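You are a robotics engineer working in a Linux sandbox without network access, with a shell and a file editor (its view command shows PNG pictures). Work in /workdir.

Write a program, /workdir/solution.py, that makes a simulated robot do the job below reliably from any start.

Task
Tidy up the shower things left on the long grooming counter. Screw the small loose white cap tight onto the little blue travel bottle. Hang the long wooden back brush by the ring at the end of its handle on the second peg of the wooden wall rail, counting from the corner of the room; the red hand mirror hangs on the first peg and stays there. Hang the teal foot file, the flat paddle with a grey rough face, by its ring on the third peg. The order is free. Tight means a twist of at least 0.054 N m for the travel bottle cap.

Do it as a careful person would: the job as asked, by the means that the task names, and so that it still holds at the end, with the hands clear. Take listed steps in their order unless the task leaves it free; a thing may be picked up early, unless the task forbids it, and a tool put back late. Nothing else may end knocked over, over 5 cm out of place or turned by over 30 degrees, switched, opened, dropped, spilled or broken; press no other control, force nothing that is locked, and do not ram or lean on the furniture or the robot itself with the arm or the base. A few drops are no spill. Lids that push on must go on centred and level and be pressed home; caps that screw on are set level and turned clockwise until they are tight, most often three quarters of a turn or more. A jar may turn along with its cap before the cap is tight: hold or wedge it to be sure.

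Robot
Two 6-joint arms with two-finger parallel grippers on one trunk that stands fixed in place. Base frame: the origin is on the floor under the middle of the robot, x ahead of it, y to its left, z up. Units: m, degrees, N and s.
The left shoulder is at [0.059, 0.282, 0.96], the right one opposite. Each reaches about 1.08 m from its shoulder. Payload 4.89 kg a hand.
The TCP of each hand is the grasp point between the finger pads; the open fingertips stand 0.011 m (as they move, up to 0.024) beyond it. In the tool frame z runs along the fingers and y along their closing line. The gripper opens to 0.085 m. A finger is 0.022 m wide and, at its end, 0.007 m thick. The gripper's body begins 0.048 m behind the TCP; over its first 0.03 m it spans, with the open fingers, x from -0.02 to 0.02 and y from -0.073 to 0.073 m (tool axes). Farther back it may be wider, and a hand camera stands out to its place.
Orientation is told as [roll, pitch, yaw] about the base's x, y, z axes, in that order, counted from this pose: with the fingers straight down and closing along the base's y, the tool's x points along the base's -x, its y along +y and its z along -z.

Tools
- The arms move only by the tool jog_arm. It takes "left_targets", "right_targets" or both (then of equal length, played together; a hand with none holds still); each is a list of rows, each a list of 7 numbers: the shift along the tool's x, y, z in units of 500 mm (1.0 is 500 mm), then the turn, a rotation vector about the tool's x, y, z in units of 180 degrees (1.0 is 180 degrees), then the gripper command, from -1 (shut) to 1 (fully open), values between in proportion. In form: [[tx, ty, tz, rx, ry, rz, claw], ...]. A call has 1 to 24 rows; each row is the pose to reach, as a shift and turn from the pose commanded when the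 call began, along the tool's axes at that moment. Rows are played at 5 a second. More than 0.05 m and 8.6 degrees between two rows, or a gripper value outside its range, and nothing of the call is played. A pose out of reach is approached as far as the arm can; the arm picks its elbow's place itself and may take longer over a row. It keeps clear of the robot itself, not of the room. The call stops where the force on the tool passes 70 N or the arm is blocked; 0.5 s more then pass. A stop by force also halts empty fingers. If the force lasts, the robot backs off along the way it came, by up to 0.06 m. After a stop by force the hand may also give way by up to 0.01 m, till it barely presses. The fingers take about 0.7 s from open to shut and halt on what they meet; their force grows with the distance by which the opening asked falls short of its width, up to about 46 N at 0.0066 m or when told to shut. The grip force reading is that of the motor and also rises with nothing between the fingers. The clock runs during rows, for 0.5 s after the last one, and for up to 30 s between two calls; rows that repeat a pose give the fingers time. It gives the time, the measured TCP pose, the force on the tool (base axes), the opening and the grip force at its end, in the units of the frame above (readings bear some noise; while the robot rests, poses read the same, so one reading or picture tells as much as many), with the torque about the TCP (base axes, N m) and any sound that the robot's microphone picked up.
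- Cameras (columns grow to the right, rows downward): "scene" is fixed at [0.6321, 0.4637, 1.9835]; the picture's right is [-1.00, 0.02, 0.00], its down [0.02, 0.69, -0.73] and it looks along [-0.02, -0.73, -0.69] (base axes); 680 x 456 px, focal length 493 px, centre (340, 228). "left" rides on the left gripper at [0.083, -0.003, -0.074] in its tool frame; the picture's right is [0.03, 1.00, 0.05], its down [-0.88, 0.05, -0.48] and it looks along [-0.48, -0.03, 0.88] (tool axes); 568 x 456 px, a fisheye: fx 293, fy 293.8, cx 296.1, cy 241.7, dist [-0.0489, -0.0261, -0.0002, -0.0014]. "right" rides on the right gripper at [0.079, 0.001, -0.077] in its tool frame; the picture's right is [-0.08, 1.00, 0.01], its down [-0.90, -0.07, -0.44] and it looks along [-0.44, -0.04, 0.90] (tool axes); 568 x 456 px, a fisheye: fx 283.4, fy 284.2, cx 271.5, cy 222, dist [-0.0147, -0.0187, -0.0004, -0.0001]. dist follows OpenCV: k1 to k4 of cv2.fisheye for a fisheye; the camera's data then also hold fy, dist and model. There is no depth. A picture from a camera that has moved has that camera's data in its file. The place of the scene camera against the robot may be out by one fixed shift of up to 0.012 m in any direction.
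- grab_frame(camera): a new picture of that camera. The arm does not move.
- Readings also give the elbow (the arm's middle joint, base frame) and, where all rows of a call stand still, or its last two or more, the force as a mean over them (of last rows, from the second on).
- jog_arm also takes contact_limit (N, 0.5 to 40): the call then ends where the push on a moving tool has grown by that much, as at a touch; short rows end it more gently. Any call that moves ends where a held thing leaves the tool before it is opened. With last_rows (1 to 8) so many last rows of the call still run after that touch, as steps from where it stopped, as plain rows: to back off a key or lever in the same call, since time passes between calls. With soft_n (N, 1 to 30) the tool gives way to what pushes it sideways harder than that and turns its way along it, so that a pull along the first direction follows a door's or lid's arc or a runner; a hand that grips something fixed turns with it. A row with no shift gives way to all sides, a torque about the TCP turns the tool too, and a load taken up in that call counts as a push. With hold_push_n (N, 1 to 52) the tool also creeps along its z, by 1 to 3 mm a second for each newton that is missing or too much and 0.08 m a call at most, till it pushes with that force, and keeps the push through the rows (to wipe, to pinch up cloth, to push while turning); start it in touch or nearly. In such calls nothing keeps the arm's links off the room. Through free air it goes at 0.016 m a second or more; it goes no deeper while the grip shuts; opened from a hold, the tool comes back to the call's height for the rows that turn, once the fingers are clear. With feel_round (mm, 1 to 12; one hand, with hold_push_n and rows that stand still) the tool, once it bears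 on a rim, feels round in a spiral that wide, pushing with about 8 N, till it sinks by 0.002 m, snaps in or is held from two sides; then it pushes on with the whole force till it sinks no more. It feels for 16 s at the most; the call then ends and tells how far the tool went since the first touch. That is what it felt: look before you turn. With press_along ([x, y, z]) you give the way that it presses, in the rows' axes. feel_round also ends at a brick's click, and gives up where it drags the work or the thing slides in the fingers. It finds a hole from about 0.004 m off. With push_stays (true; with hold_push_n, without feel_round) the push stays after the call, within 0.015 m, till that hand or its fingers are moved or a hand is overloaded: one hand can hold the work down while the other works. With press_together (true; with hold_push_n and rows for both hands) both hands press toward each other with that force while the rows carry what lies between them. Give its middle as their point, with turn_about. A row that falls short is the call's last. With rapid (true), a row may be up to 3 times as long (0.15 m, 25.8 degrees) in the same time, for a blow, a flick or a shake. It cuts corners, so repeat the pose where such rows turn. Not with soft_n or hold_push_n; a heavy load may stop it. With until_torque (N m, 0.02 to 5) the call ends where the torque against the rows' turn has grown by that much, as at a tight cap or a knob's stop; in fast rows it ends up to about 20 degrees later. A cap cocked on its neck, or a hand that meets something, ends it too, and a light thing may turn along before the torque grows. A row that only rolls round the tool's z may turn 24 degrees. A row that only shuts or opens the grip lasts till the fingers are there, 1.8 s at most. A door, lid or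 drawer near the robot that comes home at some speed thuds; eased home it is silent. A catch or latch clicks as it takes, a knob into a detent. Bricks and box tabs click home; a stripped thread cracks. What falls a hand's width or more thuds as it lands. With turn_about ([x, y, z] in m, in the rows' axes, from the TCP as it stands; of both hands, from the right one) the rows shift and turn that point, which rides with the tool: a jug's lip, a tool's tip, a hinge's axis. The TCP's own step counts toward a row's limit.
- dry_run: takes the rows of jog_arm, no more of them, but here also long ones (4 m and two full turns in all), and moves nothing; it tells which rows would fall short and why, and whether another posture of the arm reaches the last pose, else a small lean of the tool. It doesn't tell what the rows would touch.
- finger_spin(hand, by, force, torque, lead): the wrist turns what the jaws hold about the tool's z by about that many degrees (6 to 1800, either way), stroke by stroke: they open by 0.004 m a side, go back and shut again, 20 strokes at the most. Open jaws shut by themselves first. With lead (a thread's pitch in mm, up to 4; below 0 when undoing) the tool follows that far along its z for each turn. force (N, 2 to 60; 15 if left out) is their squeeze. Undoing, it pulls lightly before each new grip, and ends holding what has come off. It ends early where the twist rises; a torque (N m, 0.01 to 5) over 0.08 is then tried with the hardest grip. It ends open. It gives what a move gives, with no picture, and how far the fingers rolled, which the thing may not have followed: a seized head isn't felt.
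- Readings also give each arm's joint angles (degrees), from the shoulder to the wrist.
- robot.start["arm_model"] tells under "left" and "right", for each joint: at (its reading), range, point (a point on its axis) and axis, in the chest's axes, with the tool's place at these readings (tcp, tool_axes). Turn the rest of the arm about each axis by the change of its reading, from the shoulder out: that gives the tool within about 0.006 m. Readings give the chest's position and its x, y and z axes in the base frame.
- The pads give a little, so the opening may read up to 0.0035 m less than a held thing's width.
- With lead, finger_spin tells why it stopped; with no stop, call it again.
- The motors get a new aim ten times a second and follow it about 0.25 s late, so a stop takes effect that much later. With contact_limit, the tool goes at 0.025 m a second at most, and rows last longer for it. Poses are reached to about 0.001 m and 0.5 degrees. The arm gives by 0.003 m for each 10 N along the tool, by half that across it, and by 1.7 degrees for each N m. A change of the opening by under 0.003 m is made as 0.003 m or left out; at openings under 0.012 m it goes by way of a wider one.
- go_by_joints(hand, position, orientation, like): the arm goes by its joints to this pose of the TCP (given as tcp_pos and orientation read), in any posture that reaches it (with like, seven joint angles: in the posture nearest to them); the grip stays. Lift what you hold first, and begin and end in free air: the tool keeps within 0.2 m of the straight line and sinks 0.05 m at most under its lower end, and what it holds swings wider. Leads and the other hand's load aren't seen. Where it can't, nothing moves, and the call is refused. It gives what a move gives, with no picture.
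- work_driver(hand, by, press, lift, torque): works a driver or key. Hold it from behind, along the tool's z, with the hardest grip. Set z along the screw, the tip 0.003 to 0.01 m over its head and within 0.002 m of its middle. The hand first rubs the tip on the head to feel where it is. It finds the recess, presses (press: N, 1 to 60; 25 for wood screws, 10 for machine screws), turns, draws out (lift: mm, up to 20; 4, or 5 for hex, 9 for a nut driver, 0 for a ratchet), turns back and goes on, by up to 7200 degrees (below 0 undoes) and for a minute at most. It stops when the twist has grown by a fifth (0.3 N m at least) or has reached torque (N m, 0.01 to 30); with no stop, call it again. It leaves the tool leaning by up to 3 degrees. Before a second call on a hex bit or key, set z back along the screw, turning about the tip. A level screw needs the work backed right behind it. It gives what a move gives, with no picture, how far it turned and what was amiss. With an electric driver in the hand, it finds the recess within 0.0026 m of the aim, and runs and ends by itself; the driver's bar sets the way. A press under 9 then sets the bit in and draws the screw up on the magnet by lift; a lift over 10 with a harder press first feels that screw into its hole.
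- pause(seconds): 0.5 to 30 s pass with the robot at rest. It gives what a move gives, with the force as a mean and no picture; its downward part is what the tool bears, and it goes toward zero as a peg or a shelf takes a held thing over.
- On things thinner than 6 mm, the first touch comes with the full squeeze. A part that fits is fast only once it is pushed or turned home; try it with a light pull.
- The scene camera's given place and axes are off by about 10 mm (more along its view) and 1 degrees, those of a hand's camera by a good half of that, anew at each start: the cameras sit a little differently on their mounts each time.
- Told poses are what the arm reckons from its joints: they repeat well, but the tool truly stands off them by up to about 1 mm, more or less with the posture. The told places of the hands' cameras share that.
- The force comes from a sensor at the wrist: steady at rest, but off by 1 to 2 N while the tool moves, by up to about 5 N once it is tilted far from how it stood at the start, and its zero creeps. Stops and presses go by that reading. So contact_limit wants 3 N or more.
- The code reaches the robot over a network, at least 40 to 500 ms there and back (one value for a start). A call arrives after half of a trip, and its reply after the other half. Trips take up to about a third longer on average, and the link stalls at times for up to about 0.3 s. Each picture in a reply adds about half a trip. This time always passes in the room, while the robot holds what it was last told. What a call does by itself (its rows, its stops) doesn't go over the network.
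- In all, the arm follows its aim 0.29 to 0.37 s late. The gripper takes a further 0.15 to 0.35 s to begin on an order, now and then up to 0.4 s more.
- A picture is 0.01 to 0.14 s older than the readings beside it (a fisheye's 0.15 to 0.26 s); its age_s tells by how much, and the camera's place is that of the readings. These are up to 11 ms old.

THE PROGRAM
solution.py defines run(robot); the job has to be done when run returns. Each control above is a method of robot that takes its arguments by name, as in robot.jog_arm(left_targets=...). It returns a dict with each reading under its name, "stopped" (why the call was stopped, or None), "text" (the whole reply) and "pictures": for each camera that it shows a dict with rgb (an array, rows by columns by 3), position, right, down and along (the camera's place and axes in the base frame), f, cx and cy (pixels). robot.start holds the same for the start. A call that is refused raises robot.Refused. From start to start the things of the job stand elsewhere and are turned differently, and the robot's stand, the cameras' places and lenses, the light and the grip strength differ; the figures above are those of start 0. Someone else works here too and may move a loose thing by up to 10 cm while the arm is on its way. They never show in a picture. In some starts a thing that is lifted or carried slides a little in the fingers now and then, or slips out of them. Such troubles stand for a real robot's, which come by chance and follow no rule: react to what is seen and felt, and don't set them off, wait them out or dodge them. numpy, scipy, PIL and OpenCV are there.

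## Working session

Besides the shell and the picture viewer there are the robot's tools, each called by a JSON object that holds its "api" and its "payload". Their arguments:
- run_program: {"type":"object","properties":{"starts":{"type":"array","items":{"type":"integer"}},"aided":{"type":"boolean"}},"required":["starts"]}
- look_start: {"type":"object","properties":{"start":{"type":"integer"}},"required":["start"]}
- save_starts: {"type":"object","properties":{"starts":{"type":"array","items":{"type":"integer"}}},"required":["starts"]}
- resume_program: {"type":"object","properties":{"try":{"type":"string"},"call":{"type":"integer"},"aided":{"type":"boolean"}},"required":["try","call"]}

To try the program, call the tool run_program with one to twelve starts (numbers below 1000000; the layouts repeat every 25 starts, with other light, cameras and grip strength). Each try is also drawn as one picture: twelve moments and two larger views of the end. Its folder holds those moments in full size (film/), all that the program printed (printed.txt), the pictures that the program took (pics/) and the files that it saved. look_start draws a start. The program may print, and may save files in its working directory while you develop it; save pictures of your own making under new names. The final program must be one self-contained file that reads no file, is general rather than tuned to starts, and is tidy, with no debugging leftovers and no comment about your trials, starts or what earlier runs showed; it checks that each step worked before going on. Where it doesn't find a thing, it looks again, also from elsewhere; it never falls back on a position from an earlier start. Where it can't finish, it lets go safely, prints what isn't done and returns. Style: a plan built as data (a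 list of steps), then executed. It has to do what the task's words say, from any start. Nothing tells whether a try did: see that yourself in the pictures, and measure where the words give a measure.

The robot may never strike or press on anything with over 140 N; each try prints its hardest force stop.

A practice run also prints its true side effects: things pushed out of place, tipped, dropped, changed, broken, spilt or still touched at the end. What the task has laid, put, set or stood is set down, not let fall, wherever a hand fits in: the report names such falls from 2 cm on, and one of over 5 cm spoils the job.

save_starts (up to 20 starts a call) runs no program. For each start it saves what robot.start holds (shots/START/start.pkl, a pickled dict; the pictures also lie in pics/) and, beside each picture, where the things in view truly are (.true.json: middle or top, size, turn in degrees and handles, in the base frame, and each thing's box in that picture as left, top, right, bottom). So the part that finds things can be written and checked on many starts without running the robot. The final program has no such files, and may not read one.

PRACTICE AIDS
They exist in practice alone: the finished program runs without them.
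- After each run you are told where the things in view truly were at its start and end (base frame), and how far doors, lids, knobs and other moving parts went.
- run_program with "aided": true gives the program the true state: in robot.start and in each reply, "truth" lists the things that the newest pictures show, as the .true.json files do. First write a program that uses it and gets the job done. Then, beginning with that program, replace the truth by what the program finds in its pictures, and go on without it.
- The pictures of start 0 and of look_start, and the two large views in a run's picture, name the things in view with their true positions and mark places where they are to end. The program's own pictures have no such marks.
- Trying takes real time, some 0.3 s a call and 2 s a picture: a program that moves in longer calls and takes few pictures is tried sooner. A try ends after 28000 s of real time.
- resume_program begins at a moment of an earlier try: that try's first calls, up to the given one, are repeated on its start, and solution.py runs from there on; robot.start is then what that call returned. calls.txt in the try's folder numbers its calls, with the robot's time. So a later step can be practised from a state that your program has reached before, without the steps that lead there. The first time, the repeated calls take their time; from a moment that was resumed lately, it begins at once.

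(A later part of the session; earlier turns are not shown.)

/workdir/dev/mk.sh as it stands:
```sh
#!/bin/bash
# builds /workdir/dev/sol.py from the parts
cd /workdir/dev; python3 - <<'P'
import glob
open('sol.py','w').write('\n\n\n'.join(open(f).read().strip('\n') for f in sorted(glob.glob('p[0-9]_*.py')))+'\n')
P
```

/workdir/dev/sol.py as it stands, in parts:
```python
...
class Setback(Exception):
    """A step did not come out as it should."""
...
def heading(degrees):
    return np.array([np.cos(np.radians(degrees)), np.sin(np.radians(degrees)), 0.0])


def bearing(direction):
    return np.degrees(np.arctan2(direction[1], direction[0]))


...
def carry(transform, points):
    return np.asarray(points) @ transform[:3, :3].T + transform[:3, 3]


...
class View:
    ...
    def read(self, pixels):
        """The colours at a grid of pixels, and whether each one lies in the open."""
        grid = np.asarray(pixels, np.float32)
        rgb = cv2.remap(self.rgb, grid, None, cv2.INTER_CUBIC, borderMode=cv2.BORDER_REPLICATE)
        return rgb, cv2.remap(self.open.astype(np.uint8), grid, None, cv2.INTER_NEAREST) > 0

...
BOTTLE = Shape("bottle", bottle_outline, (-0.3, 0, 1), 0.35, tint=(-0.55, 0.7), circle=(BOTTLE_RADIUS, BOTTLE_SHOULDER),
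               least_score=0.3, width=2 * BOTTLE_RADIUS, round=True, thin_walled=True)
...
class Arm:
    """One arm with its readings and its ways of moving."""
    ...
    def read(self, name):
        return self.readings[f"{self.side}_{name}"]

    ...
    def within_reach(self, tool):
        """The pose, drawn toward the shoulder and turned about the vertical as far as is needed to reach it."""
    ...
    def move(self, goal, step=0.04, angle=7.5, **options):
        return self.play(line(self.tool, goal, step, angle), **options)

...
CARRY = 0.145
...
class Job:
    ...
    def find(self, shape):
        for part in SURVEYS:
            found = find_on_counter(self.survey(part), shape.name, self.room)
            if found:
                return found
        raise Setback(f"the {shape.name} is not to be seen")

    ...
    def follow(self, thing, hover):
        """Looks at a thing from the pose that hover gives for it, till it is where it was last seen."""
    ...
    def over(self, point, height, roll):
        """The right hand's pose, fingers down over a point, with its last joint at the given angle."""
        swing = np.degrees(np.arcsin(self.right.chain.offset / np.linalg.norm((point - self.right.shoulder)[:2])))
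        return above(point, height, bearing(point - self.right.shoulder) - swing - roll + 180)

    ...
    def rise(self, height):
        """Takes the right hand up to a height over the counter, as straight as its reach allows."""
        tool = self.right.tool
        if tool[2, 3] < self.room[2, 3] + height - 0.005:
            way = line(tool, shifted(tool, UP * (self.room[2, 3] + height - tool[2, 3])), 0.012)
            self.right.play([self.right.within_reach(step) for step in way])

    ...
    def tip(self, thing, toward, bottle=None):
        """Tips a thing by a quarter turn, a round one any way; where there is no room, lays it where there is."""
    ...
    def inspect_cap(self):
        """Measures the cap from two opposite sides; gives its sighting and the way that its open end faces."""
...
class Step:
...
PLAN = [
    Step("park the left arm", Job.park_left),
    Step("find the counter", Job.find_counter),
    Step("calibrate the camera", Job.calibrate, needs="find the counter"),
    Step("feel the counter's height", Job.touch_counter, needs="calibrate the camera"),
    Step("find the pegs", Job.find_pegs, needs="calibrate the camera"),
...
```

```bash
cd /workdir/dev && cat t22.py dd.py show.py && grep -h hollowness ../runs/021*/log.txt | tr '\n' ' ' && timeout 500 python3 t22.py '021_*' | tail -50
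```

```text
from dd import *; from sol import *; import glob,re,sys
from multiprocessing import Pool
def cands(vs,shape,room):
    for spot in circles_on(vs, shape, lattice(room, *COUNTER, 0.002), 0.002):
        g=Sighting(shape,pose(spot))
        if not shape.round: g.place[:3,:3]=turn(UP,np.argmax(salience(vs,g,range(180))))
        f=fit(vs,g,(0.01,0.01,0,0,0,0 if shape.round else 8,0.02))
        if abs(f.size-1)<0.15: yield f.support*salience(vs,f)[0],f
def job(run):
    L=open(f'/workdir/runs/{run}/log.txt').read(); out=[]
    ns=[int(n) for n in re.findall(r'^(\d+) PIC \S*survey',L,re.M)][4:]; fs=[int(n) for n in re.findall(r'^(\d+) PIC \S*_cap>follow',L,re.M)]
    last=None
    for g in [ns[i:i+4] for i in range(0,len(ns),4)]+[[n] for n in fs]:
        ds=[lp(run,n) for n in g]; vs=[View(d['pic'],d['mount']) for d in ds]; t=get({t['name']:t for d in ds for t in d['truth']},'bottle cap'); room=ds[0]['room']
        if not t or t['centre'][2]-room[2,3]>0.02: continue
        k=round(t['tilt']/90)
        if (k,len(g))==last: continue
        last=k,len(g); tr=[0,0,0]; fa=[(0,None)]*3
        for i,s in enumerate((CAP,LYING_CAP,UPTURNED_CAP)):
            for sc,f in cands(vs,s,room):
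                if np.linalg.norm((f.point-t['centre'])[:2])<0.012: tr[i]=max(tr[i],sc)
                elif len(g)>1 or np.linalg.norm((f.point-t['centre'])[:2])<0.14: fa[i]=max(fa[i],(sc,carry(np.linalg.inv(room),f.point)[:2].round(2).tolist()),key=lambda x:x[0])
        out.append((run,g[0],len(g),k,tr,fa))
    return out
R=sum(Pool(4).map(job,[r.split('/')[-1] for r in sorted(glob.glob('/workdir/runs/'+sys.argv[1]))]),[])
np.set_printoptions(precision=2)
for n in (4,1):
    for k in range(3):
        S=[r for r in R if r[2]==n and r[3]==k]
        if S: a=np.array([r[4] for r in S]); print('views',n,'state',k,len(S),'own',np.sort(a[:,k])[:8],'max',a.max(0),'wrong',[r[:2] for r in S if np.argmax(r[4])!=k])
    for i in range(3): print(' false',i,[(round(float(r[5][i][0]),2),r[5][i][1]) for r in sorted([r for r in R if r[2]==n],key=lambda r:-r[5][i][0])[:4]])
import pickle,cv2,numpy as np
np.set_printoptions(precision=1,suppress=True,linewidth=220)
STARTS=[0,1,2,3,4,5,6,8,9,10,12,13]
def ld(s,n,run='013'): return pickle.load(open(f'/workdir/runs/{run}_start{s}/{n}.pkl','rb'))
def things(s):
    out={}
    for n in 'B1 B2 B3 B4 R1 R3 c0'.split(): out.update({t['name']:t for t in ld(s,n)['truth']})
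    return out
def get(T,k): return next((v for n,v in T.items() if k in n),None)
def sheet(ims,cols,name='z',scale=1):
    ims=[np.clip(i,0,255).astype(np.uint8) for i in ims]; ims=[np.dstack([i]*3) if i.ndim==2 else i for i in ims]
    if scale!=1: ims=[cv2.resize(i,None,fx=scale,fy=scale,interpolation=cv2.INTER_CUBIC if scale>1 else cv2.INTER_AREA) for i in ims]
    h=max(i.shape[0] for i in ims); w=max(i.shape[1] for i in ims); ims=[np.pad(i,((0,h-i.shape[0]),(0,w-i.shape[1]),(0,0))) for i in ims]
    while len(ims)%cols: ims.append(ims[0]*0)
    cv2.imwrite(f'/workdir/pics/{name}.png',np.vstack([np.hstack(ims[i:i+cols]) for i in range(0,len(ims),cols)])[...,::-1])
def views(s,names):
    import sol
    c=pickle.load(open('/workdir/dev/cal.pkl','rb'))[s]
    return [sol.View(ld(s,n)['pic'],c['mount2']) for n in names.split()]
def true_place(s,key):
    import sol
    t=get(things(s),key); c=np.array(t['centre']); c[2]=ld(s,'start')['room'][2,3]
    if 'brush' in key or 'file' in key:
        u=-sol.heading(t['yaw']); return sol.frame(c+u*(t['size'][0]/2-0.018)+sol.UP*0.0045,sol.UP,u)
    return sol.pose(c)
def overlay(v,shape,f,k=3,pad=12):
    import sol
    _,p,n=sol.traced(v,shape,f); lo=np.clip(p.min(0).astype(int)-pad,0,[560,450]); hi=np.maximum(p.max(0).astype(int)+pad,lo+5)
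    im=cv2.resize(v.rgb[lo[1]:hi[1],lo[0]:hi[0]].astype(np.uint8),None,fx=k,fy=k,interpolation=cv2.INTER_CUBIC)
    for q in (p-lo+0.5)*k-0.5: cv2.circle(im,(int(round(q[0])),int(round(q[1]))),1,(255,0,0),-1)
    return im
def lp(run,n):
    import glob
    d=pickle.load(open(glob.glob(f'/workdir/runs/{run}/p{int(n):03d}.pkl')[0],'rb')); d['pic']['rgb']=cv2.imdecode(d['pic']['rgb'],1); return d
import sys; from dd import *
# usage: show.py cols scale run:n[,n..] ...
ims=[]
for a in sys.argv[3:]:
    run,ns=a.split(':')
    for n in ns.split(','):
        d=lp(run,n); im=d['pic']['rgb'].copy(); cv2.putText(im,f'{run[-7:]} {n}',(3,18),0,0.7,(255,255,0),2); ims.append(im)
sheet(ims,int(sys.argv[1]),scale=float(sys.argv[2]))
   = hollowness 0.01934003    = hollowness 0.012779827    = hollowness 0.01945295    = hollowness 0.011275847    = hollowness 0.017660236    = hollowness 0.012726919    = hollowness 0.011605267    = hollowness 0.011547841    = hollowness 0.30104035    = hollowness 0.054664537    = hollowness 0.0105764195    = hollowness 0.006844786    = hollowness 0.010100657    = hollowness 0.008341306    = hollowness 0.010054701    = hollowness 0.0074352715 views 4 state 0 3 own [0.93 0.97 0.98] max [0.98 0.45 0.19] wrong []
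views 4 state 1 1 own [0.75] max [0.58 0.75 0.07] wrong []
views 4 state 2 1 own [0.96] max [0.19 0.   0.96] wrong []
 false 0 [(0.37, [0.54, 0.64]), (0.32, [0.54, 0.64]), (0.3, [0.53, 0.65]), (0.3, [0.54, 0.64])]
 false 1 [(0.43, [0.47, 0.19]), (0.36, [0.19, 0.62]), (0.36, [0.48, 0.22]), (0.33, [0.48, 0.39])]
 false 2 [(0.21, [0.53, 0.14]), (0.11, [0.19, 0.62]), (0.09, [0.19, 0.61]), (0.04, [0.52, 0.62])]
views 1 state 0 3 own [0.93 0.96 0.98] max [0.98 0.53 0.27] wrong []
views 1 state 1 1 own [0.32] max [0.71 0.32 0.08] wrong [('021_start13', 183)]
 false 0 [(0.29, [0.19, 0.61]), (0.27, [0.19, 0.61]), (0.0, None), (0.0, None)]
 false 1 [(0.34, [-0.03, 0.6]), (0.17, [-0.02, 0.52]), (0.15, [0.16, 0.53]), (0.06, [0.16, 0.56])]
 false 2 [(0.2, [0.03, 0.5]), (0.19, [0.04, 0.5]), (0.18, [0.02, 0.49]), (0.17, [0.03, 0.5])]
```

```bash
cd /workdir/dev && grep -h '!!!!' ../runs/019*/log.txt ../runs/02*/log.txt | cut -c1-170 | sort | uniq -c | sort -rn | head -20; python3 - <<'P'
import pickle,glob
for k in sorted(int(p.split('/')[-1]) for p in glob.glob('/workdir/shots/*')):
    print(k,pickle.load(open(f'/workdir/shots/{k}/start.pkl','rb'))['right_tcp_pos'],end='; ')
P
head -3 ../runs/020_start25/log.txt ../runs/018_start0/log.txt | cut -c1-150
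```

```text
     13 !!!! All done.
     10 !!!! screw the cap on: the cap is not to be seen
      6 !!!! put the cap on: the bottle is not to be seen
      5 !!!! cap True [-0. -0. -1.]
      3 !!!! hang the foot file: stopped in row 5 (right hand): the held thing left the tool; the commanded pose is now the measured one
      3 !!!! hang the back brush: the back brush is not to be seen
      2 !!!! tumble: the cap is not to be seen
      2 !!!! hang the foot file: the foot file is not to be seen
      2 !!!! hang the back brush: the back brush is not where it was
      2 !!!! Not done: screw the cap on
      1 !!!! screw the cap on: the cap did not take the thread
      1 !!!! screw the cap on: stopped in row 6 (right hand): the held thing left the tool; the commanded pose is now the measured one
      1 !!!! put the cap on: the cap did not take the thread
      1 !!!! put the cap on: the bottle's neck was not felt
      1 !!!! hang the foot file: the foot file is not where it was
      1 !!!! hang the foot file: the fingers missed the foot file
      1 !!!! hang the foot file: the fingers met something beside the foot file
      1 !!!! hang the foot file: stopped in row 9 (right hand): the held thing left the tool; the commanded pose is now the measured one
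      1 !!!! hang the foot file: stopped in row 10 (right hand): the held thing left the tool; the commanded pose is now the measured one
      1 !!!! hang the back brush: the back brush is not to be seen on its peg
0 [0.2946, -0.3724, 1.4109]; 1 [0.3152, -0.3531, 1.4216]; 2 [0.2714, -0.3891, 1.4215]; 3 [0.3076, -0.2362, 1.4192]; 4 [0.2973, -0.3698, 1.4459]; 5 [0.2965, -0.2505, 1.4586]; 6 [0.3154, -0.3541, 1.429]; 7 [0.3266, -0.3443, 1.4065]; 8 [0.334, -0.1979, 1.415]; 9 [0.3221, -0.348, 1.4157]; 10 [0.2774, -0.3844, 1.418]; 11 [0.2842, -0.3793, 1.4465]; 12 [0.3163, -0.2249, 1.406]; 13 [0.2898, -0.3751, 1.41]; ==> ../runs/020_start25/log.txt <==
1 1.9 park_left l  [414.8, 470.4, 1218.7] q6 -0.1 F [0.2, -0.8, 0.1] Mz -0.01 w 0.0505 0.1 
      TRUE oo bottle [861.0, -82.0, 898.0] (27.0, 0) in hand [-567.7, 291.5, 514.3]
      TRUE ack brush [865.0, -389.0, 870.0] (-89.0, 0) in hand [-571.7, -15.5, 542.8]

==> ../runs/018_start0/log.txt <==
1 2.1 park_left l  [415.3, 470.6, 1218.5] q6 0.1 F [0.6, -0.7, -0.2] Mz 0.0 w 0.0504 0.1 left joints allow a turn about the tool's z of: [170.0, -170.
      TRUE oo bottle [861.0, -82.0, 898.0] (27.0, 0) in hand [-566.7, 291.4, 511.9]
      TRUE ack brush [866.0, -389.0, 870.0] (-89.0, 0) in hand [-572.3, -15.6, 539.9]
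```

```bash
cd /workdir/dev && cat > x2.py <<'P'


# ---------------- fault injection (development only) ----------------
_POSES = [[0.2946, -0.3724, 1.4109], [0.3152, -0.3531, 1.4216], [0.2714, -0.3891, 1.4215], [0.3076, -0.2362, 1.4192], [0.2973, -0.3698, 1.4459], [0.2965, -0.2505, 1.4586], [0.3154, -0.3541, 1.429], [0.3266, -0.3443, 1.4065], [0.334, -0.1979, 1.415], [0.3221, -0.348, 1.4157], [0.2774, -0.3844, 1.418], [0.2842, -0.3793, 1.4465], [0.3163, -0.2249, 1.406], [0.2898, -0.3751, 1.41]]
_FAULTS = @FAULTS@
_S = {}
_play = Arm.play


def _faulty_play(arm, poses, **options):
    job = _S.get("job")
    if job and job.load and arm is job.right:
        for fault in _S["faults"]:
            if fault[0] == job.load.held.shape.name:
                for k, p in enumerate(poses):
                    a, n, z = carry(np.linalg.inv(job.room), p[:3, 3]); yaw = bearing(p[:3, 0] @ job.room[:3, :3]); held = job.bottle is not None
                    if eval(fault[1]):
                        _S["faults"].remove(fault)
                        _play(arm, poses[:k + 1]); was = arm.opening
                        arm.opening = arm.read("width") + 0.006; _play(arm, [arm.tool] * 3)
                        arm.opening = was; _play(arm, [arm.tool])
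                        raise Setback("INJECTED drop at %.2f %.2f %.2f" % (a, n, z))
    return _play(arm, poses, **options)
Arm.play = _faulty_play


def _arm_faults(job):
    k = int(np.argmin(np.linalg.norm(np.array(_POSES) - job.robot.start["right_tcp_pos"], axis=1)))
    _S.update(job=job, faults=list(_FAULTS.get(k, [])))
    print("faults", _S["faults"])


def _tumble(job, times):
    bottle = job.find(BOTTLE)
    for k in range(times):
        cap, mouth = job.inspect_cap()
        job.tip(cap, -mouth, bottle)


def _topple(job, yaw):
    bottle = job.follow(job.find(BOTTLE), lambda seen: job.over(seen.point, CARRY, 0))
    way = job.room[:3, :3] @ heading(yaw)
    job.right.opening = 0
    job.right.move(job.right.within_reach(job.over(bottle.point - way * 0.04, CARRY, 0)))
    job.right.move(job.right.within_reach(job.over(bottle.point - way * 0.04, 0.094, 0)), 0.02)
    job.right.move(job.right.within_reach(job.over(bottle.point + way * 0.025, 0.094, 0)), 0.015)
    job.rise(CARRY)
    job.overview = {}


def _mischief(job):
    for fault in list(_S["faults"]):
        if fault[0] in ("tumble", "topple"):
            globals()["_" + fault[0]](job, fault[1])
            _S["faults"].remove(fault)
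PLAN.insert(7, Step("mischief", _mischief, tries=2))
PLAN.insert(0, Step("faults", _arm_faults))
P
cat > inj.sh <<'P'
#!/bin/bash
# usage: inj.sh 'python dict of faults'
cd /workdir/dev; ./mk.sh; python3 - "$1" <<'Q'
import sys
open('../solution.py','w').write(open('sol.py').read()+open('x2.py').read().replace('@FAULTS@',sys.argv[1])+open('wrap.py').read())
Q
python3 -c "import sys; sys.path.insert(0,'/workdir'); import solution"
P
chmod +x inj.sh; ./inj.sh '{0:[("topple",90)],1:[("topple",200),("back brush","n<0.25 and z>0.3")],2:[("foot file","n<0.16 and z>0.3"),("tumble",2)],5:[("back brush","-150<yaw<-100"),("topple",-60)],6:[("back brush","n<0.16 and z>0.3"),("cap","held")],7:[("foot file","n<0.25 and z>0.3"),("cap","z>0.14")],8:[("tumble",2),("back brush","z>0.14")],9:[("cap","held"),("foot file","z>0.3")],10:[("tumble",1),("back brush","z>0.3")],12:[("topple",140),("cap","z>0.08")]}'
```

```text
(no output)
```

{"api": "run_program", "payload": {"starts": [0,1,2,5,6,7,8,9,10,12,11], "aided": true}}

```text
start 0: the program ran to its end; ended at 647 s after 338 calls; force stops 0; side effects: travel shampoo tipped; travel shampoo was pushed out of place; picture: runs/022_start0/film.png
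truly, at the start (base frame, m): travel shampoo bottle middle [0.861, -0.082, 0.898], turned 27.0 degrees; back brush middle [0.866, -0.389, 0.87], turned -89.0 degrees; second peg top [0.962, -0.682, 1.342], turned 176.0 degrees; pumice foot file middle [0.697, -0.367, 0.862], turned -105.0 degrees; third peg top [0.853, -0.674, 1.342], turned 176.0 degrees
truly, at the end (base frame, m): travel shampoo bottle middle [0.774, -0.24, 0.873], turned 180.0 degrees; back brush middle [0.962, -0.673, 1.181], turned -166.0 degrees; second peg top [0.962, -0.682, 1.342], turned 176.0 degrees; pumice foot file middle [0.854, -0.674, 1.248], turned -16.0 degrees; third peg top [0.853, -0.674, 1.342], turned 176.0 degrees; hand mirror middle [1.072, -0.691, 1.244], turned 142.0 degrees; curling iron clamp middle [0.945, -0.529, 0.896], turned to -0.0 degrees (shut 0.0, open 22.0); curling iron switch middle [0.936, -0.64, 0.892], slid to 0.0 (shut 0.0, open 0.012); curling iron middle [0.944, -0.542, 0.873], turned -94.0 degrees
truly, parts that move: curling iron clamp turns from 0 (shut) to 22 (open) degrees: -0 at the start, -0 to -0 on the way, -0 at the end; curling iron switch slides from 0 (shut) to 12 (open) mm: 0 at the start, 0 to 0 on the way, 0 at the end; right counter top drawer slides from 0 (shut) to 504 (open) mm: 0 at the start, 0 to 0 on the way, 0 at the end; nail lamp start button slides from 0 (shut) to 3 (open) mm: -0 at the start, -0 to -0 on the way, -0 at the end; battery tester test button slides from 0 (shut) to 3 (open) mm: -0 at the start, -0 to -0 on the way, -0 at the end; electric toothbrush power button slides from 0 (shut) to 3 (open) mm: -0 at the start, -0 to -0 on the way, -0 at the end; sensor soap dispenser lid turns from 0 (shut) to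 100 (open) degrees: -0 at the start, -0 to -0 on the way, -0 at the end
faults [('topple', 90)]
screw the cap on: stopped in row 4 (right hand): the held thing left the tool; the commanded pose is now the measured one
screw the cap on: the bottle is not to be seen
screw the cap on: the bottle is not to be seen
screw the cap on: the bottle is not to be seen
put the bottle back: the bottle is not to be seen
put the bottle back: the bottle is not to be seen
put the bottle back: the bottle is not to be seen
put the bottle back: the bottle is not to be seen
Not done: screw the cap on, put the bottle back

start 1: the program ran to its end; ended at 550 s after 297 calls; force stops 0; side effects: travel shampoo tipped; travel shampoo on the floor; travel shampoo was pushed out of place; travel shampoo was dropped, not set down; picture: runs/022_start1/film.png
truly, at the start (base frame, m): travel shampoo bottle middle [0.618, -0.284, 0.908], turned 146.0 degrees; back brush middle [0.807, -0.26, 0.88], turned -90.0 degrees; second peg top [0.934, -0.544, 1.352], turned 179.0 degrees; pumice foot file middle [0.708, -0.304, 0.872], turned -78.0 degrees; third peg top [0.824, -0.542, 1.352], turned 179.0 degrees
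truly, at the end (base frame, m): travel shampoo bottle middle [0.316, -0.278, 0.023], turned 71.0 degrees; back brush middle [0.927, -0.395, 0.923], turned 150.0 degrees; second peg top [0.934, -0.544, 1.352], turned 179.0 degrees; pumice foot file middle [0.823, -0.541, 1.258], turned 127.0 degrees; third peg top [0.824, -0.542, 1.352], turned 179.0 degrees; hand mirror middle [1.044, -0.547, 1.254], turned 145.0 degrees; curling iron clamp middle [0.909, -0.393, 0.906], turned to -0.0 degrees (shut 0.0, open 22.0); curling iron switch middle [0.906, -0.504, 0.902], slid to 0.0 (shut 0.0, open 0.012); curling iron middle [0.909, -0.405, 0.884], turned -92.0 degrees; rechargeable battery middle [0.971, -0.335, 0.893], turned -133.0 degrees; rechargeable battery middle [0.968, -0.289, 0.893], turned -111.0 degrees
truly, parts that move: curling iron clamp turns from 0 (shut) to 22 (open) degrees: -0 at the start, -0 to -0 on the way, -0 at the end; curling iron switch slides from 0 (shut) to 12 (open) mm: 0 at the start, 0 to 0 on the way, 0 at the end; right counter top drawer slides from 0 (shut) to 504 (open) mm: 81.1 at the start, 81.1 to 81.1 on the way, 81.1 at the end; nail lamp start button slides from 0 (shut) to 3 (open) mm: -0 at the start, -0 to -0 on the way, -0 at the end; battery tester test button slides from 0 (shut) to 3 (open) mm: -0 at the start, -0 to -0 on the way, -0 at the end; sensor soap dispenser lid turns from 0 (shut) to 100 (open) degrees: -0 at the start, -0 to -0 on the way, -0 at the end
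faults [('topple', 200), ('back brush', 'n<0.25 and z>0.3')]
hang the back brush: the back brush is not where it was
hang the back brush: INJECTED drop at 0.26 0.24 0.37
hang the back brush: the back brush is not to be seen
hang the back brush: the back brush is not to be seen
screw the cap on: the bottle is not to be seen
screw the cap on: the bottle is not to be seen
screw the cap on: the bottle is not to be seen
screw the cap on: the bottle is not to be seen
Not done: hang the back brush, screw the cap on, see that the back brush still hangs

start 2: the program ran to its end; ended at 814 s after 437 calls; force stops 0; side effects: none; picture: runs/022_start2/film.png
truly, at the start (base frame, m): travel shampoo bottle middle [0.409, -0.428, 0.908], turned 112.0 degrees; back brush middle [0.399, -0.705, 0.88], turned -143.0 degrees; second peg top [0.321, -0.991, 1.351], turned 140.0 degrees; pumice foot file middle [0.321, -0.645, 0.872], turned -143.0 degrees; third peg top [0.236, -0.921, 1.351], turned 140.0 degrees
truly, at the end (base frame, m): travel shampoo bottle middle [0.41, -0.429, 0.908], turned 112.0 degrees; back brush middle [0.327, -0.983, 1.191], turned -176.0 degrees; second peg top [0.321, -0.991, 1.351], turned 140.0 degrees; pumice foot file middle [0.337, -1.006, 0.879], turned -17.0 degrees; third peg top [0.236, -0.921, 1.351], turned 140.0 degrees; hand mirror middle [0.405, -1.062, 1.254], turned 106.0 degrees; curling iron clamp middle [0.395, -0.856, 0.906], turned to -0.0 degrees (shut 0.0, open 22.0); nail lamp start button middle [0.58, -0.947, 0.966], slid to -0.0 (shut 0.0, open 0.003); curling iron middle [0.387, -0.866, 0.883], turned -130.0 degrees; rechargeable battery middle [0.498, -0.897, 0.893], turned -130.0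 degrees; rechargeable battery middle [0.517, -0.874, 0.893], turned -130.0 degrees; rechargeable battery middle [0.536, -0.851, 0.893], turned -130.0 degrees; battery tester test button middle [0.427, -0.976, 0.886], slid to -0.0 (shut 0.0, open 0.003); battery tester middle [0.452, -0.974, 0.883], turned -131.0 degrees; gel nail tip stand middle [0.569, -0.796, 0.883], turned -40.0 degrees
truly, parts that move: curling iron clamp turns from 0 (shut) to 22 (open) degrees: -0 at the start, -0 to -0 on the way, -0 at the end; curling iron switch slides from 0 (shut) to 12 (open) mm: 0 at the start, 0 to 0 on the way, 0 at the end; right counter top drawer slides from 0 (shut) to 504 (open) mm: 0 at the start, 0 to 0 on the way, 0 at the end; battery tester test button slides from 0 (shut) to 3 (open) mm: -0 at the start, -0 to -0 on the way, -0 at the end; nail lamp start button slides from 0 (shut) to 3 (open) mm: -0 at the start, -0 to -0 on the way, -0 at the end; sensor soap dispenser lid turns from 0 (shut) to 100 (open) degrees: -0 at the start, -0 to -0 on the way, -0 at the end; electric toothbrush power button slides from 0 (shut) to 3 (open) mm: -0 at the start, -0 to -0 on the way, -0 at the end
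faults [('foot file', 'n<0.16 and z>0.3'), ('tumble', 2)]
hang the back brush: stopped in row 7 (right hand): the held thing left the tool; the commanded pose is now the measured one
hang the foot file: stopped in row 7 (right hand): the held thing left the tool; the commanded pose is now the measured one
hang the foot file: the fingers met something beside the foot file
hang the foot file: stopped in row 1 (right hand): the held thing left the tool; the commanded pose is now the measured one
hang the foot file: the foot file is not to be seen
Not done: hang the foot file, see that the foot file still hangs

start 5: the program ran to its end; ended at 623 s after 360 calls; force stops 0; side effects: travel shampoo tipped; travel shampoo was pushed out of place; picture: runs/022_start5/film.png
truly, at the start (base frame, m): travel shampoo bottle middle [0.695, -0.186, 0.901], turned 20.0 degrees; back brush middle [0.88, -0.268, 0.873], turned -98.0 degrees; second peg top [1.024, -0.531, 1.344], turned -178.0 degrees; pumice foot file middle [0.75, -0.281, 0.865], turned -140.0 degrees; third peg top [0.914, -0.535, 1.344], turned -178.0 degrees
truly, at the end (base frame, m): travel shampoo bottle middle [0.784, -0.132, 0.875], turned 30.0 degrees; back brush middle [1.022, -0.522, 1.184], turned -111.0 degrees; second peg top [1.024, -0.531, 1.344], turned -178.0 degrees; pumice foot file middle [0.913, -0.534, 1.251], turned 173.0 degrees; third peg top [0.914, -0.535, 1.344], turned -178.0 degrees; hand mirror middle [1.134, -0.527, 1.247], turned 148.0 degrees; curling iron clamp middle [0.989, -0.381, 0.899], turned to -0.0 degrees (shut 0.0, open 22.0); curling iron switch middle [0.993, -0.492, 0.894], slid to 0.0 (shut 0.0, open 0.012); curling iron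 middle [0.989, -0.394, 0.876], turned -88.0 degrees
truly, parts that move: curling iron clamp turns from 0 (shut) to 22 (open) degrees: -0 at the start, -0 to -0 on the way, -0 at the end; curling iron switch slides from 0 (shut) to 12 (open) mm: 0 at the start, 0 to 0 on the way, 0 at the end; right counter top drawer slides from 0 (shut) to 504 (open) mm: 0 at the start, 0 to 0 on the way, 0 at the end; nail lamp start button slides from 0 (shut) to 3 (open) mm: -0 at the start, -0 to -0 on the way, -0 at the end; battery tester test button slides from 0 (shut) to 3 (open) mm: -0 at the start, -0 to -0 on the way, -0 at the end; sensor soap dispenser lid turns from 0 (shut) to 100 (open) degrees: -0 at the start, -0 to -0 on the way, -0 at the end
faults [('back brush', '-150<yaw<-100'), ('topple', -60)]
hang the back brush: INJECTED drop at 0.08 0.42 0.18
screw the cap on: the bottle is not where it was
screw the cap on: the bottle is not where it was
screw the cap on: the bottle is not where it was
screw the cap on: the bottle is not where it was
put the bottle back: the bottle is not where it was
put the bottle back: the bottle is not where it was
put the bottle back: the bottle is not where it was
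put the bottle back: the bottle is not where it was
Not done: screw the cap on, put the bottle back

start 6: the program ran to its end; ended at 1107 s after 482 calls; force stops 0; side effects: none; picture: runs/022_start6/film.png
truly, at the start (base frame, m): travel shampoo bottle middle [0.602, -0.308, 0.892], turned 85.0 degrees; back brush middle [0.764, -0.351, 0.864], turned -98.0 degrees; second peg top [0.858, -0.627, 1.335], turned 174.0 degrees; pumice foot file middle [0.667, -0.369, 0.856], turned -84.0 degrees; third peg top [0.749, -0.616, 1.335], turned 174.0 degrees
truly, at the end (base frame, m): travel shampoo bottle middle [0.602, -0.308, 0.892], turned 82.0 degrees; back brush middle [0.765, -0.582, 0.893], turned 18.0 degrees; second peg top [0.858, -0.627, 1.335], turned 174.0 degrees; pumice foot file middle [0.75, -0.617, 1.242], turned -38.0 degrees; third peg top [0.749, -0.616, 1.335], turned 174.0 degrees; hand mirror middle [0.968, -0.638, 1.238], turned 140.0 degrees; travel bottle cap middle [0.602, -0.308, 0.929], turned 49.0 degrees; curling iron clamp middle [0.844, -0.473, 0.89], turned to -0.0 degrees (shut 0.0, open 22.0); curling iron middle [0.843, -0.486, 0.867], turned -96.0 degrees
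truly, parts that move: curling iron clamp turns from 0 (shut) to 22 (open) degrees: -0 at the start, -0 to -0 on the way, -0 at the end; curling iron switch slides from 0 (shut) to 12 (open) mm: 0 at the start, 0 to 2.2 on the way, 2.2 at the end; right counter top drawer slides from 0 (shut) to 504 (open) mm: 0 at the start, 0 to 0 on the way, 0 at the end; nail lamp start button slides from 0 (shut) to 3 (open) mm: -0 at the start, -0 to -0 on the way, -0 at the end; battery tester test button slides from 0 (shut) to 3 (open) mm: -0 at the start, -0 to -0 on the way, -0 at the end; sensor soap dispenser lid turns from 0 (shut) to 100 (open) degrees: -0 at the start, -0 to -0 on the way, -0 at the end; electric toothbrush power button slides from 0 (shut) to 3 (open) mm: -0 at the start, -0 to -0 on the way, -0 at the end
faults [('back brush', 'n<0.16 and z>0.3'), ('cap', 'held')]
hang the back brush: INJECTED drop at 0.30 0.15 0.41
hang the back brush: the back brush is not to be seen
hang the back brush: the back brush is not to be seen
hang the back brush: the back brush is not to be seen
screw the cap on: INJECTED drop at 0.05 0.34 0.14
screw the cap on: stopped in row 5 (right hand): the held thing left the tool; the commanded pose is now the measured one
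screw the cap on: stopped in row 11 (right hand): the held thing left the tool; the commanded pose is now the measured one
Not done: hang the back brush, see that the back brush still hangs

start 7: the program ran to its end; ended at 663 s after 351 calls; force stops 0; side effects: none; picture: runs/022_start7/film.png
truly, at the start (base frame, m): travel shampoo bottle middle [0.755, -0.017, 0.893], turned -165.0 degrees; back brush middle [0.747, -0.328, 0.865], turned -90.0 degrees; second peg top [0.879, -0.611, 1.337], turned 179.0 degrees; pumice foot file middle [0.608, -0.346, 0.857], turned 88.0 degrees; third peg top [0.769, -0.609, 1.337], turned 179.0 degrees
truly, at the end (base frame, m): travel shampoo bottle middle [0.756, -0.02, 0.893], turned -167.0 degrees; back brush middle [0.878, -0.627, 1.176], turned -112.0 degrees; second peg top [0.879, -0.611, 1.337], turned 179.0 degrees; pumice foot file middle [0.816, -0.522, 0.881], turned 145.0 degrees; third peg top [0.769, -0.609, 1.337], turned 179.0 degrees; hand mirror middle [0.989, -0.614, 1.239], turned 145.0 degrees; curling iron clamp middle [0.854, -0.46, 0.891], turned to -0.0 degrees (shut 0.0, open 22.0); nail lamp start button middle [1.055, -0.415, 0.952], slid to -0.0 (shut 0.0, open 0.003); curling iron middle [0.854, -0.472, 0.868], turned -91.0 degrees; rechargeable battery middle [0.96, -0.428, 0.878], turned -91.0 degrees; rechargeable battery middle [0.96, -0.398, 0.878], turned -91.0 degrees; rechargeable battery middle [0.961, -0.368, 0.878], turned -91.0 degrees; battery tester test button middle [0.954, -0.536, 0.872], slid to -0.0 (shut 0.0, open 0.003); battery tester middle [0.972, -0.519, 0.868], turned -91.0 degrees; gel nail tip stand middle [0.938, -0.304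, 0.868], turned 13.0 degrees; nail lamp middle [1.086, -0.371, 0.902], turned -91.0 degrees
truly, parts that move: curling iron clamp turns from 0 (shut) to 22 (open) degrees: -0 at the start, -0 to -0 on the way, -0 at the end; curling iron switch slides from 0 (shut) to 12 (open) mm: 0 at the start, 0 to 0.4 on the way, 0.4 at the end; right counter top drawer slides from 0 (shut) to 504 (open) mm: 0 at the start, 0 to 0 on the way, 0 at the end; nail lamp start button slides from 0 (shut) to 3 (open) mm: -0 at the start, -0 to -0 on the way, -0 at the end; battery tester test button slides from 0 (shut) to 3 (open) mm: -0 at the start, -0 to -0 on the way, -0 at the end; sensor soap dispenser lid turns from 0 (shut) to 100 (open) degrees: -0 at the start, -0 to -0 on the way, -0 at the end; counter right door turns from 0 (shut) to 95 (open) degrees: 0 at the start, 0 to 0 on the way, 0 at the end; electric toothbrush power button slides from 0 (shut) to 3 (open) mm: -0 at the start, -0 to -0 on the way, -0 at the end
faults [('foot file', 'n<0.25 and z>0.3'), ('cap', 'z>0.14')]
hang the foot file: INJECTED drop at 0.20 0.25 0.38
hang the foot file: the foot file is not where it was
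hang the foot file: the foot file is not where it was
hang the foot file: the foot file is not where it was
screw the cap on: INJECTED drop at 0.09 0.56 0.15
Not done: hang the foot file, see that the foot file still hangs

start 8: the program ran to its end; ended at 842 s after 492 calls; force stops 0; side effects: none; picture: runs/022_start8/film.png
truly, at the start (base frame, m): travel shampoo bottle middle [0.652, 0.213, 0.902], turned 9.0 degrees; back brush middle [0.847, -0.149, 0.874], turned -94.0 degrees; second peg top [1.01, -0.4, 1.345], turned -173.0 degrees; pumice foot file middle [0.755, -0.162, 0.866], turned -76.0 degrees; third peg top [0.901, -0.413, 1.345], turned -173.0 degrees
truly, at the end (base frame, m): travel shampoo bottle middle [0.651, 0.212, 0.902], turned 8.0 degrees; back brush middle [1.011, -0.401, 1.185], turned -87.0 degrees; second peg top [1.01, -0.4, 1.345], turned -173.0 degrees; pumice foot file middle [0.902, -0.413, 1.252], turned 7.0 degrees; third peg top [0.901, -0.413, 1.345], turned -173.0 degrees; hand mirror middle [1.119, -0.387, 1.248], turned 153.0 degrees; curling iron clamp middle [0.963, -0.253, 0.9], turned to -0.0 degrees (shut 0.0, open 22.0); curling iron middle [0.964, -0.266, 0.877], turned -83.0 degrees; travel bottle cap middle [0.651, 0.212, 0.94], turned 133.0 degrees
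truly, parts that move: curling iron clamp turns from 0 (shut) to 22 (open) degrees: -0 at the start, -0 to -0 on the way, -0 at the end; curling iron switch slides from 0 (shut) to 12 (open) mm: 0 at the start, 0 to 0 on the way, 0 at the end; right counter top drawer slides from 0 (shut) to 504 (open) mm: 73.9 at the start, 73.9 to 73.9 on the way, 73.9 at the end; nail lamp start button slides from 0 (shut) to 3 (open) mm: -0 at the start, -0 to -0 on the way, -0 at the end; battery tester test button slides from 0 (shut) to 3 (open) mm: -0 at the start, -0 to -0 on the way, -0 at the end; sensor soap dispenser lid turns from 0 (shut) to 100 (open) degrees: -0 at the start, -0 to -0 on the way, -0 at the end
faults [('tumble', 2), ('back brush', 'z>0.14')]
hang the back brush: INJECTED drop at 0.23 0.38 0.14
hang the foot file: the fingers missed the foot file
All done.

start 9: the program ran to its end; ended at 650 s after 330 calls; force stops 0; side effects: travel shampoo/cap tipped; travel shampoo/cap on the floor; foot file was dropped, not set down; travel shampoo/cap was dropped, not set down; picture: runs/022_start9/film.png
truly, at the start (base frame, m): travel shampoo bottle middle [0.569, -0.34, 0.902], turned 36.0 degrees; back brush middle [0.753, -0.274, 0.874], turned -89.0 degrees; second peg top [0.87, -0.564, 1.346], turned 179.0 degrees; pumice foot file middle [0.639, -0.348, 0.866], turned -89.0 degrees; third peg top [0.76, -0.562, 1.346], turned 179.0 degrees
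truly, at the end (base frame, m): travel shampoo bottle middle [0.569, -0.34, 0.902], turned 36.0 degrees; back brush middle [0.871, -0.551, 1.185], turned -3.0 degrees; second peg top [0.87, -0.564, 1.346], turned 179.0 degrees; pumice foot file middle [0.879, -0.415, 0.897], turned 126.0 degrees; third peg top [0.76, -0.562, 1.346], turned 179.0 degrees; hand mirror middle [0.98, -0.566, 1.248], turned 145.0 degrees; curling iron clamp middle [0.843, -0.412, 0.9], turned to -0.0 degrees (shut 0.0, open 22.0); nail lamp start button middle [1.044, -0.367, 0.961], slid to -0.0 (shut 0.0, open 0.003); curling iron switch middle [0.842, -0.523, 0.896], slid to 0.0 (shut 0.0, open 0.012); curling iron middle [0.843, -0.425, 0.877], turned -91.0 degrees; rechargeable battery middle [0.949, -0.38, 0.887], turned -91.0 degrees; rechargeable battery middle [0.95, -0.35, 0.887], turned -91.0 degrees; rechargeable battery middle [0.95, -0.32, 0.887], turned -91.0 degrees; battery tester test button middle [0.947, -0.486, 0.881], slid to -0.0 (shut 0.0, open 0.003); battery tester middle [0.966, -0.469, 0.877], turned -94.0 degrees; gel nail tip stand middle [0.941, -0.257, 0.877], turned -1.0 degrees
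truly, parts that move: curling iron clamp turns from 0 (shut) to 22 (open) degrees: -0 at the start, -0 to -0 on the way, -0 at the end; curling iron switch slides from 0 (shut) to 12 (open) mm: 0 at the start, 0 to 0 on the way, 0 at the end; right counter top drawer slides from 0 (shut) to 504 (open) mm: 0 at the start, 0 to 0 on the way, 0 at the end; nail lamp start button slides from 0 (shut) to 3 (open) mm: -0 at the start, -0 to -0 on the way, -0 at the end; battery tester test button slides from 0 (shut) to 3 (open) mm: -0 at the start, -0 to -0 on the way, -0 at the end; sensor soap dispenser lid turns from 0 (shut) to 100 (open) degrees: -0 at the start, -0 to -0 on the way, -0 at the end; electric toothbrush power button slides from 0 (shut) to 3 (open) mm: -0 at the start, -0 to -0 on the way, -0 at the end
faults [('cap', 'held'), ('foot file', 'z>0.3')]
hang the back brush: the back brush is not where it was
hang the foot file: INJECTED drop at 0.23 0.30 0.32
hang the foot file: the foot file is not where it was
hang the foot file: the foot file is not where it was
hang the foot file: the foot file is not to be seen
screw the cap on: INJECTED drop at 0.03 0.28 0.14
screw the cap on: the cap is not to be seen
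screw the cap on: the cap is not to be seen
screw the cap on: a place is out of the right hand's reach
Not done: hang the foot file, screw the cap on, see that the foot file still hangs

start 10: the program ran to its end; ended at 585 s after 288 calls; force stops 0; side effects: none; picture: runs/022_start10/film.png
truly, at the start (base frame, m): travel shampoo bottle middle [0.679, -0.208, 0.905], turned 104.0 degrees; back brush middle [0.729, -0.401, 0.877], turned -84.0 degrees; second peg top [0.825, -0.679, 1.348], turned 174.0 degrees; pumice foot file middle [0.606, -0.348, 0.869], turned -111.0 degrees; third peg top [0.716, -0.667, 1.348], turned 174.0 degrees
truly, at the end (base frame, m): travel shampoo bottle middle [0.679, -0.207, 0.905], turned 103.0 degrees; back brush middle [0.811, -0.518, 0.915], turned 108.0 degrees; second peg top [0.825, -0.679, 1.348], turned 174.0 degrees; pumice foot file middle [0.717, -0.664, 1.255], turned -6.0 degrees; third peg top [0.716, -0.667, 1.348], turned 174.0 degrees; hand mirror middle [0.935, -0.691, 1.251], turned 140.0 degrees; curling iron clamp middle [0.813, -0.526, 0.903], turned to -0.0 degrees (shut 0.0, open 22.0); curling iron switch middle [0.801, -0.636, 0.898], slid to 0.0 (shut 0.0, open 0.012); curling iron middle [0.812, -0.538, 0.88], turned -96.0 degrees; travel bottle cap middle [0.679, -0.207, 0.943], turned 134.0 degrees
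truly, parts that move: curling iron clamp turns from 0 (shut) to 22 (open) degrees: -0 at the start, -0 to -0 on the way, -0 at the end; curling iron switch slides from 0 (shut) to 12 (open) mm: 0 at the start, 0 to 0 on the way, 0 at the end; nail lamp start button slides from 0 (shut) to 3 (open) mm: -0 at the start, -0 to -0 on the way, -0 at the end; battery tester test button slides from 0 (shut) to 3 (open) mm: -0 at the start, -0 to -0 on the way, -0 at the end; right counter top drawer slides from 0 (shut) to 504 (open) mm: 0 at the start, 0 to 0 on the way, 0 at the end; sensor soap dispenser lid turns from 0 (shut) to 100 (open) degrees: -0 at the start, -0 to -0 on the way, -0 at the end; electric toothbrush power button slides from 0 (shut) to 3 (open) mm: -0 at the start, -0 to -0 on the way, -0 at the end
faults [('tumble', 1), ('back brush', 'z>0.3')]
hang the back brush: INJECTED drop at 0.27 0.26 0.31
hang the back brush: the back brush is not to be seen
hang the back brush: the back brush is not to be seen
hang the back brush: the back brush is not to be seen
Not done: hang the back brush, see that the back brush still hangs

start 12: the program ran to its end; ended at 604 s after 314 calls; force stops 0; side effects: none; picture: runs/022_start12/film.png
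truly, at the start (base frame, m): travel shampoo bottle middle [0.719, 0.081, 0.893], turned -80.0 degrees; back brush middle [0.888, -0.229, 0.865], turned -94.0 degrees; second peg top [1.044, -0.494, 1.336], turned -175.0 degrees; pumice foot file middle [0.774, -0.291, 0.857], turned -110.0 degrees; third peg top [0.934, -0.504, 1.336], turned -175.0 degrees
truly, at the end (base frame, m): travel shampoo bottle middle [0.719, 0.081, 0.893], turned 44.0 degrees; back brush middle [1.044, -0.482, 1.176], turned 3.0 degrees; second peg top [1.044, -0.494, 1.336], turned -175.0 degrees; pumice foot file middle [0.933, -0.499, 1.243], turned -175.0 degrees; third peg top [0.934, -0.504, 1.336], turned -175.0 degrees; hand mirror middle [1.153, -0.484, 1.239], turned 151.0 degrees; curling iron clamp middle [1.001, -0.346, 0.891], turned to -0.0 degrees (shut 0.0, open 22.0); curling iron switch middle [1.011, -0.456, 0.886], slid to 0.0 (shut 0.0, open 0.012); curling iron middle [1.003, -0.358, 0.868], turned -85.0 degrees
truly, parts that move: curling iron clamp turns from 0 (shut) to 22 (open) degrees: -0 at the start, -0 to -0 on the way, -0 at the end; nail lamp start button slides from 0 (shut) to 3 (open) mm: -0 at the start, -0 to -0 on the way, -0 at the end; curling iron switch slides from 0 (shut) to 12 (open) mm: 0 at the start, 0 to 0 on the way, 0 at the end; right counter top drawer slides from 0 (shut) to 504 (open) mm: 0 at the start, 0 to 0 on the way, 0 at the end; battery tester test button slides from 0 (shut) to 3 (open) mm: -0 at the start, -0 to -0 on the way, -0 at the end; counter right door turns from 0 (shut) to 95 (open) degrees: 8 at the start, 8 to 8 on the way, 8 at the end; sensor soap dispenser lid turns from 0 (shut) to 100 (open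) degrees: -0 at the start, -0 to -0 on the way, -0 at the end
faults [('topple', 140), ('cap', 'z>0.08')]
screw the cap on: the bottle is not where it was
screw the cap on: the bottle is not where it was
screw the cap on: stopped in row 9 (right hand): the held thing left the tool; the commanded pose is now the measured one
screw the cap on: the cap is not to be seen
Not done: screw the cap on

start 11: the program ran to its end; ended at 591 s after 279 calls; force stops 0; side effects: none; picture: runs/022_start11/film.png
truly, at the start (base frame, m): travel shampoo bottle middle [0.852, -0.189, 0.907], turned -3.0 degrees; back brush middle [0.743, -0.314, 0.879], turned -102.0 degrees; second peg top [0.841, -0.601, 1.35], turned 173.0 degrees; pumice foot file middle [0.564, -0.354, 0.871], turned -104.0 degrees; third peg top [0.731, -0.588, 1.35], turned 173.0 degrees
truly, at the end (base frame, m): travel shampoo bottle middle [0.852, -0.189, 0.907], turned -2.0 degrees; back brush middle [0.843, -0.593, 1.189], turned -9.0 degrees; second peg top [0.841, -0.601, 1.35], turned 173.0 degrees; pumice foot file middle [0.784, -0.54, 0.886], turned 82.0 degrees; third peg top [0.731, -0.588, 1.35], turned 173.0 degrees; hand mirror middle [0.95, -0.615, 1.252], turned 139.0 degrees; curling iron clamp middle [0.83, -0.448, 0.905], turned to -0.0 degrees (shut 0.0, open 22.0); nail lamp start button middle [1.034, -0.423, 0.965], slid to -0.0 (shut 0.0, open 0.003); curling iron switch middle [0.817, -0.558, 0.9], slid to 0.0 (shut 0.0, open 0.012); curling iron middle [0.829, -0.46, 0.882], turned -97.0 degrees; rechargeable battery middle [0.938, -0.427, 0.891], turned -97.0 degrees; rechargeable battery middle [0.942, -0.397, 0.891], turned -97.0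 degrees; travel bottle cap middle [0.852, -0.189, 0.944], turned 116.0 degrees; rechargeable battery middle [0.946, -0.367, 0.891], turned -97.0 degrees; battery tester test button middle [0.922, -0.534, 0.885], slid to -0.0 (shut 0.0, open 0.003); battery tester middle [0.942, -0.518, 0.882], turned -97.0 degrees
truly, parts that move: curling iron clamp turns from 0 (shut) to 22 (open) degrees: -0 at the start, -0 to -0 on the way, -0 at the end; curling iron switch slides from 0 (shut) to 12 (open) mm: 0 at the start, 0 to 0 on the way, 0 at the end; right counter top drawer slides from 0 (shut) to 504 (open) mm: 0 at the start, 0 to 0 on the way, 0 at the end; nail lamp start button slides from 0 (shut) to 3 (open) mm: -0 at the start, -0 to -0 on the way, -0 at the end; battery tester test button slides from 0 (shut) to 3 (open) mm: -0 at the start, -0 to -0 on the way, -0 at the end; sensor soap dispenser lid turns from 0 (shut) to 100 (open) degrees: -0 at the start, -0 to -0 on the way, -0 at the end; electric toothbrush power button slides from 0 (shut) to 3 (open) mm: -0 at the start, -0 to -0 on the way, -0 at the end
faults []
hang the back brush: stopped in row 7 (right hand): the held thing left the tool; the commanded pose is now the measured one
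hang the foot file: stopped in row 12 (right hand): the held thing left the tool; the commanded pose is now the measured one
hang the foot file: the foot file is not to be seen
hang the foot file: the foot file is not to be seen
hang the foot file: the foot file is not to be seen
Not done: hang the foot file, see that the foot file still hangs
```

```bash
cd /workdir/dev; for s in 11 2 1 6 7 9 10; do echo "== $s"; grep -n -E '!!!!|PIC.*survey' ../runs/022_start$s/log.txt | awk '{ if ($0 ~ /!!!!/) printf "\n%s :", substr($0,1,70); else { split($1,a,":"); printf " %s", a[2] } }' | grep -E 'hang the' ; done
```

```text
== 11
54:!!!! hang the back brush: stopped in row 7 (right hand): the held t : 55 58 61 64 97 100 103 106
145:!!!! hang the foot file: stopped in row 12 (right hand): the held  : 129 132 135 138 141 144 147 150
168:!!!! hang the foot file: the foot file is not to be seen : 154 157 160 163 166 169 172 175
190:!!!! hang the foot file: the foot file is not to be seen : 179 182 185 188 191 194 197 200
212:!!!! hang the foot file: the foot file is not to be seen : 204 207 210 213
308:!!!! Not done: hang the foot file, see that the foot file still ha :
== 2
54:!!!! hang the back brush: stopped in row 7 (right hand): the held t : 55 58 61 64 97 100 103 106
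138:!!!! hang the foot file: stopped in row 7 (right hand): the held t : 125 128 131 134
165:!!!! hang the foot file: the fingers met something beside the foot : 151 154 157 160
209:!!!! hang the foot file: stopped in row 1 (right hand): the held t : 192 195 198 201 204 207 210 213
238:!!!! hang the foot file: the foot file is not to be seen : 217 220 223 226 252 255 258 261 289 292 295 298 325 328 331 334 362 365 368 371
495:!!!! Not done: hang the foot file, see that the foot file still ha :
== 1
50:!!!! hang the back brush: the back brush is not where it was : 51 54 57 60
90:!!!! hang the back brush: INJECTED drop at 0.26 0.24 0.37 : 85 88 91 94 97 100 103 106
112:!!!! hang the back brush: the back brush is not to be seen : 110 113 116 119 122 125 128 131
134:!!!! hang the back brush: the back brush is not to be seen : 135 138 141 144 178 181 184 187 197 200 203 206 209 212 215 218
297:!!!! Not done: hang the back brush, screw the cap on, see that the :
== 6
67:!!!! hang the back brush: INJECTED drop at 0.30 0.15 0.41 : 64 67 70 73 76 79 82 85
92:!!!! hang the back brush: the back brush is not to be seen : 89 92 95 98 101 104 107 110
114:!!!! hang the back brush: the back brush is not to be seen : 114 117 120 123 126 129 132 135
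136:!!!! hang the back brush: the back brush is not to be seen : 139 142 145 148 182 185 188 191
530:!!!! Not done: hang the back brush, see that the back brush still  :
== 7
118:!!!! hang the foot file: INJECTED drop at 0.20 0.25 0.38 : 103 106 109 112 115 118
138:!!!! hang the foot file: the foot file is not where it was : 125 128 131 134 137 140
158:!!!! hang the foot file: the foot file is not where it was : 148 151 154 157 160 163
179:!!!! hang the foot file: the foot file is not where it was : 170 173 176 179
393:!!!! Not done: hang the foot file, see that the foot file still ha :
== 9
50:!!!! hang the back brush: the back brush is not where it was : 51 54 57 60 93 96 99 102
146:!!!! hang the foot file: INJECTED drop at 0.23 0.30 0.32 : 127 130 133 136 139 142 145 148
171:!!!! hang the foot file: the foot file is not where it was : 157 160 163 166 169 172 175 178
198:!!!! hang the foot file: the foot file is not where it was : 185 188 191 194 197 200 203 206
220:!!!! hang the foot file: the foot file is not to be seen : 210 213 216 219
341:!!!! Not done: hang the foot file, screw the cap on, see that the  :
== 10
64:!!!! hang the back brush: INJECTED drop at 0.27 0.26 0.31 : 61 64 67 70 73 76 79 82
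86:!!!! hang the back brush: the back brush is not to be seen : 86 89 92 95 98 101 104 107
108:!!!! hang the back brush: the back brush is not to be seen : 111 114 117 120 123 126 129 132
130:!!!! hang the back brush: the back brush is not to be seen : 136 139 142 145 178 181 184 187 213 216 219 222
317:!!!! Not done: hang the back brush, see that the back brush still  :
```

```bash
cd /workdir/dev && python3 show.py 3 0.85 022_start11:144 022_start2:207 022_start1:103 022_start6:79 022_start7:118 022_start9:142 022_start10:76 022_start6:76 022_start11:141
```

```text
(no output)
```

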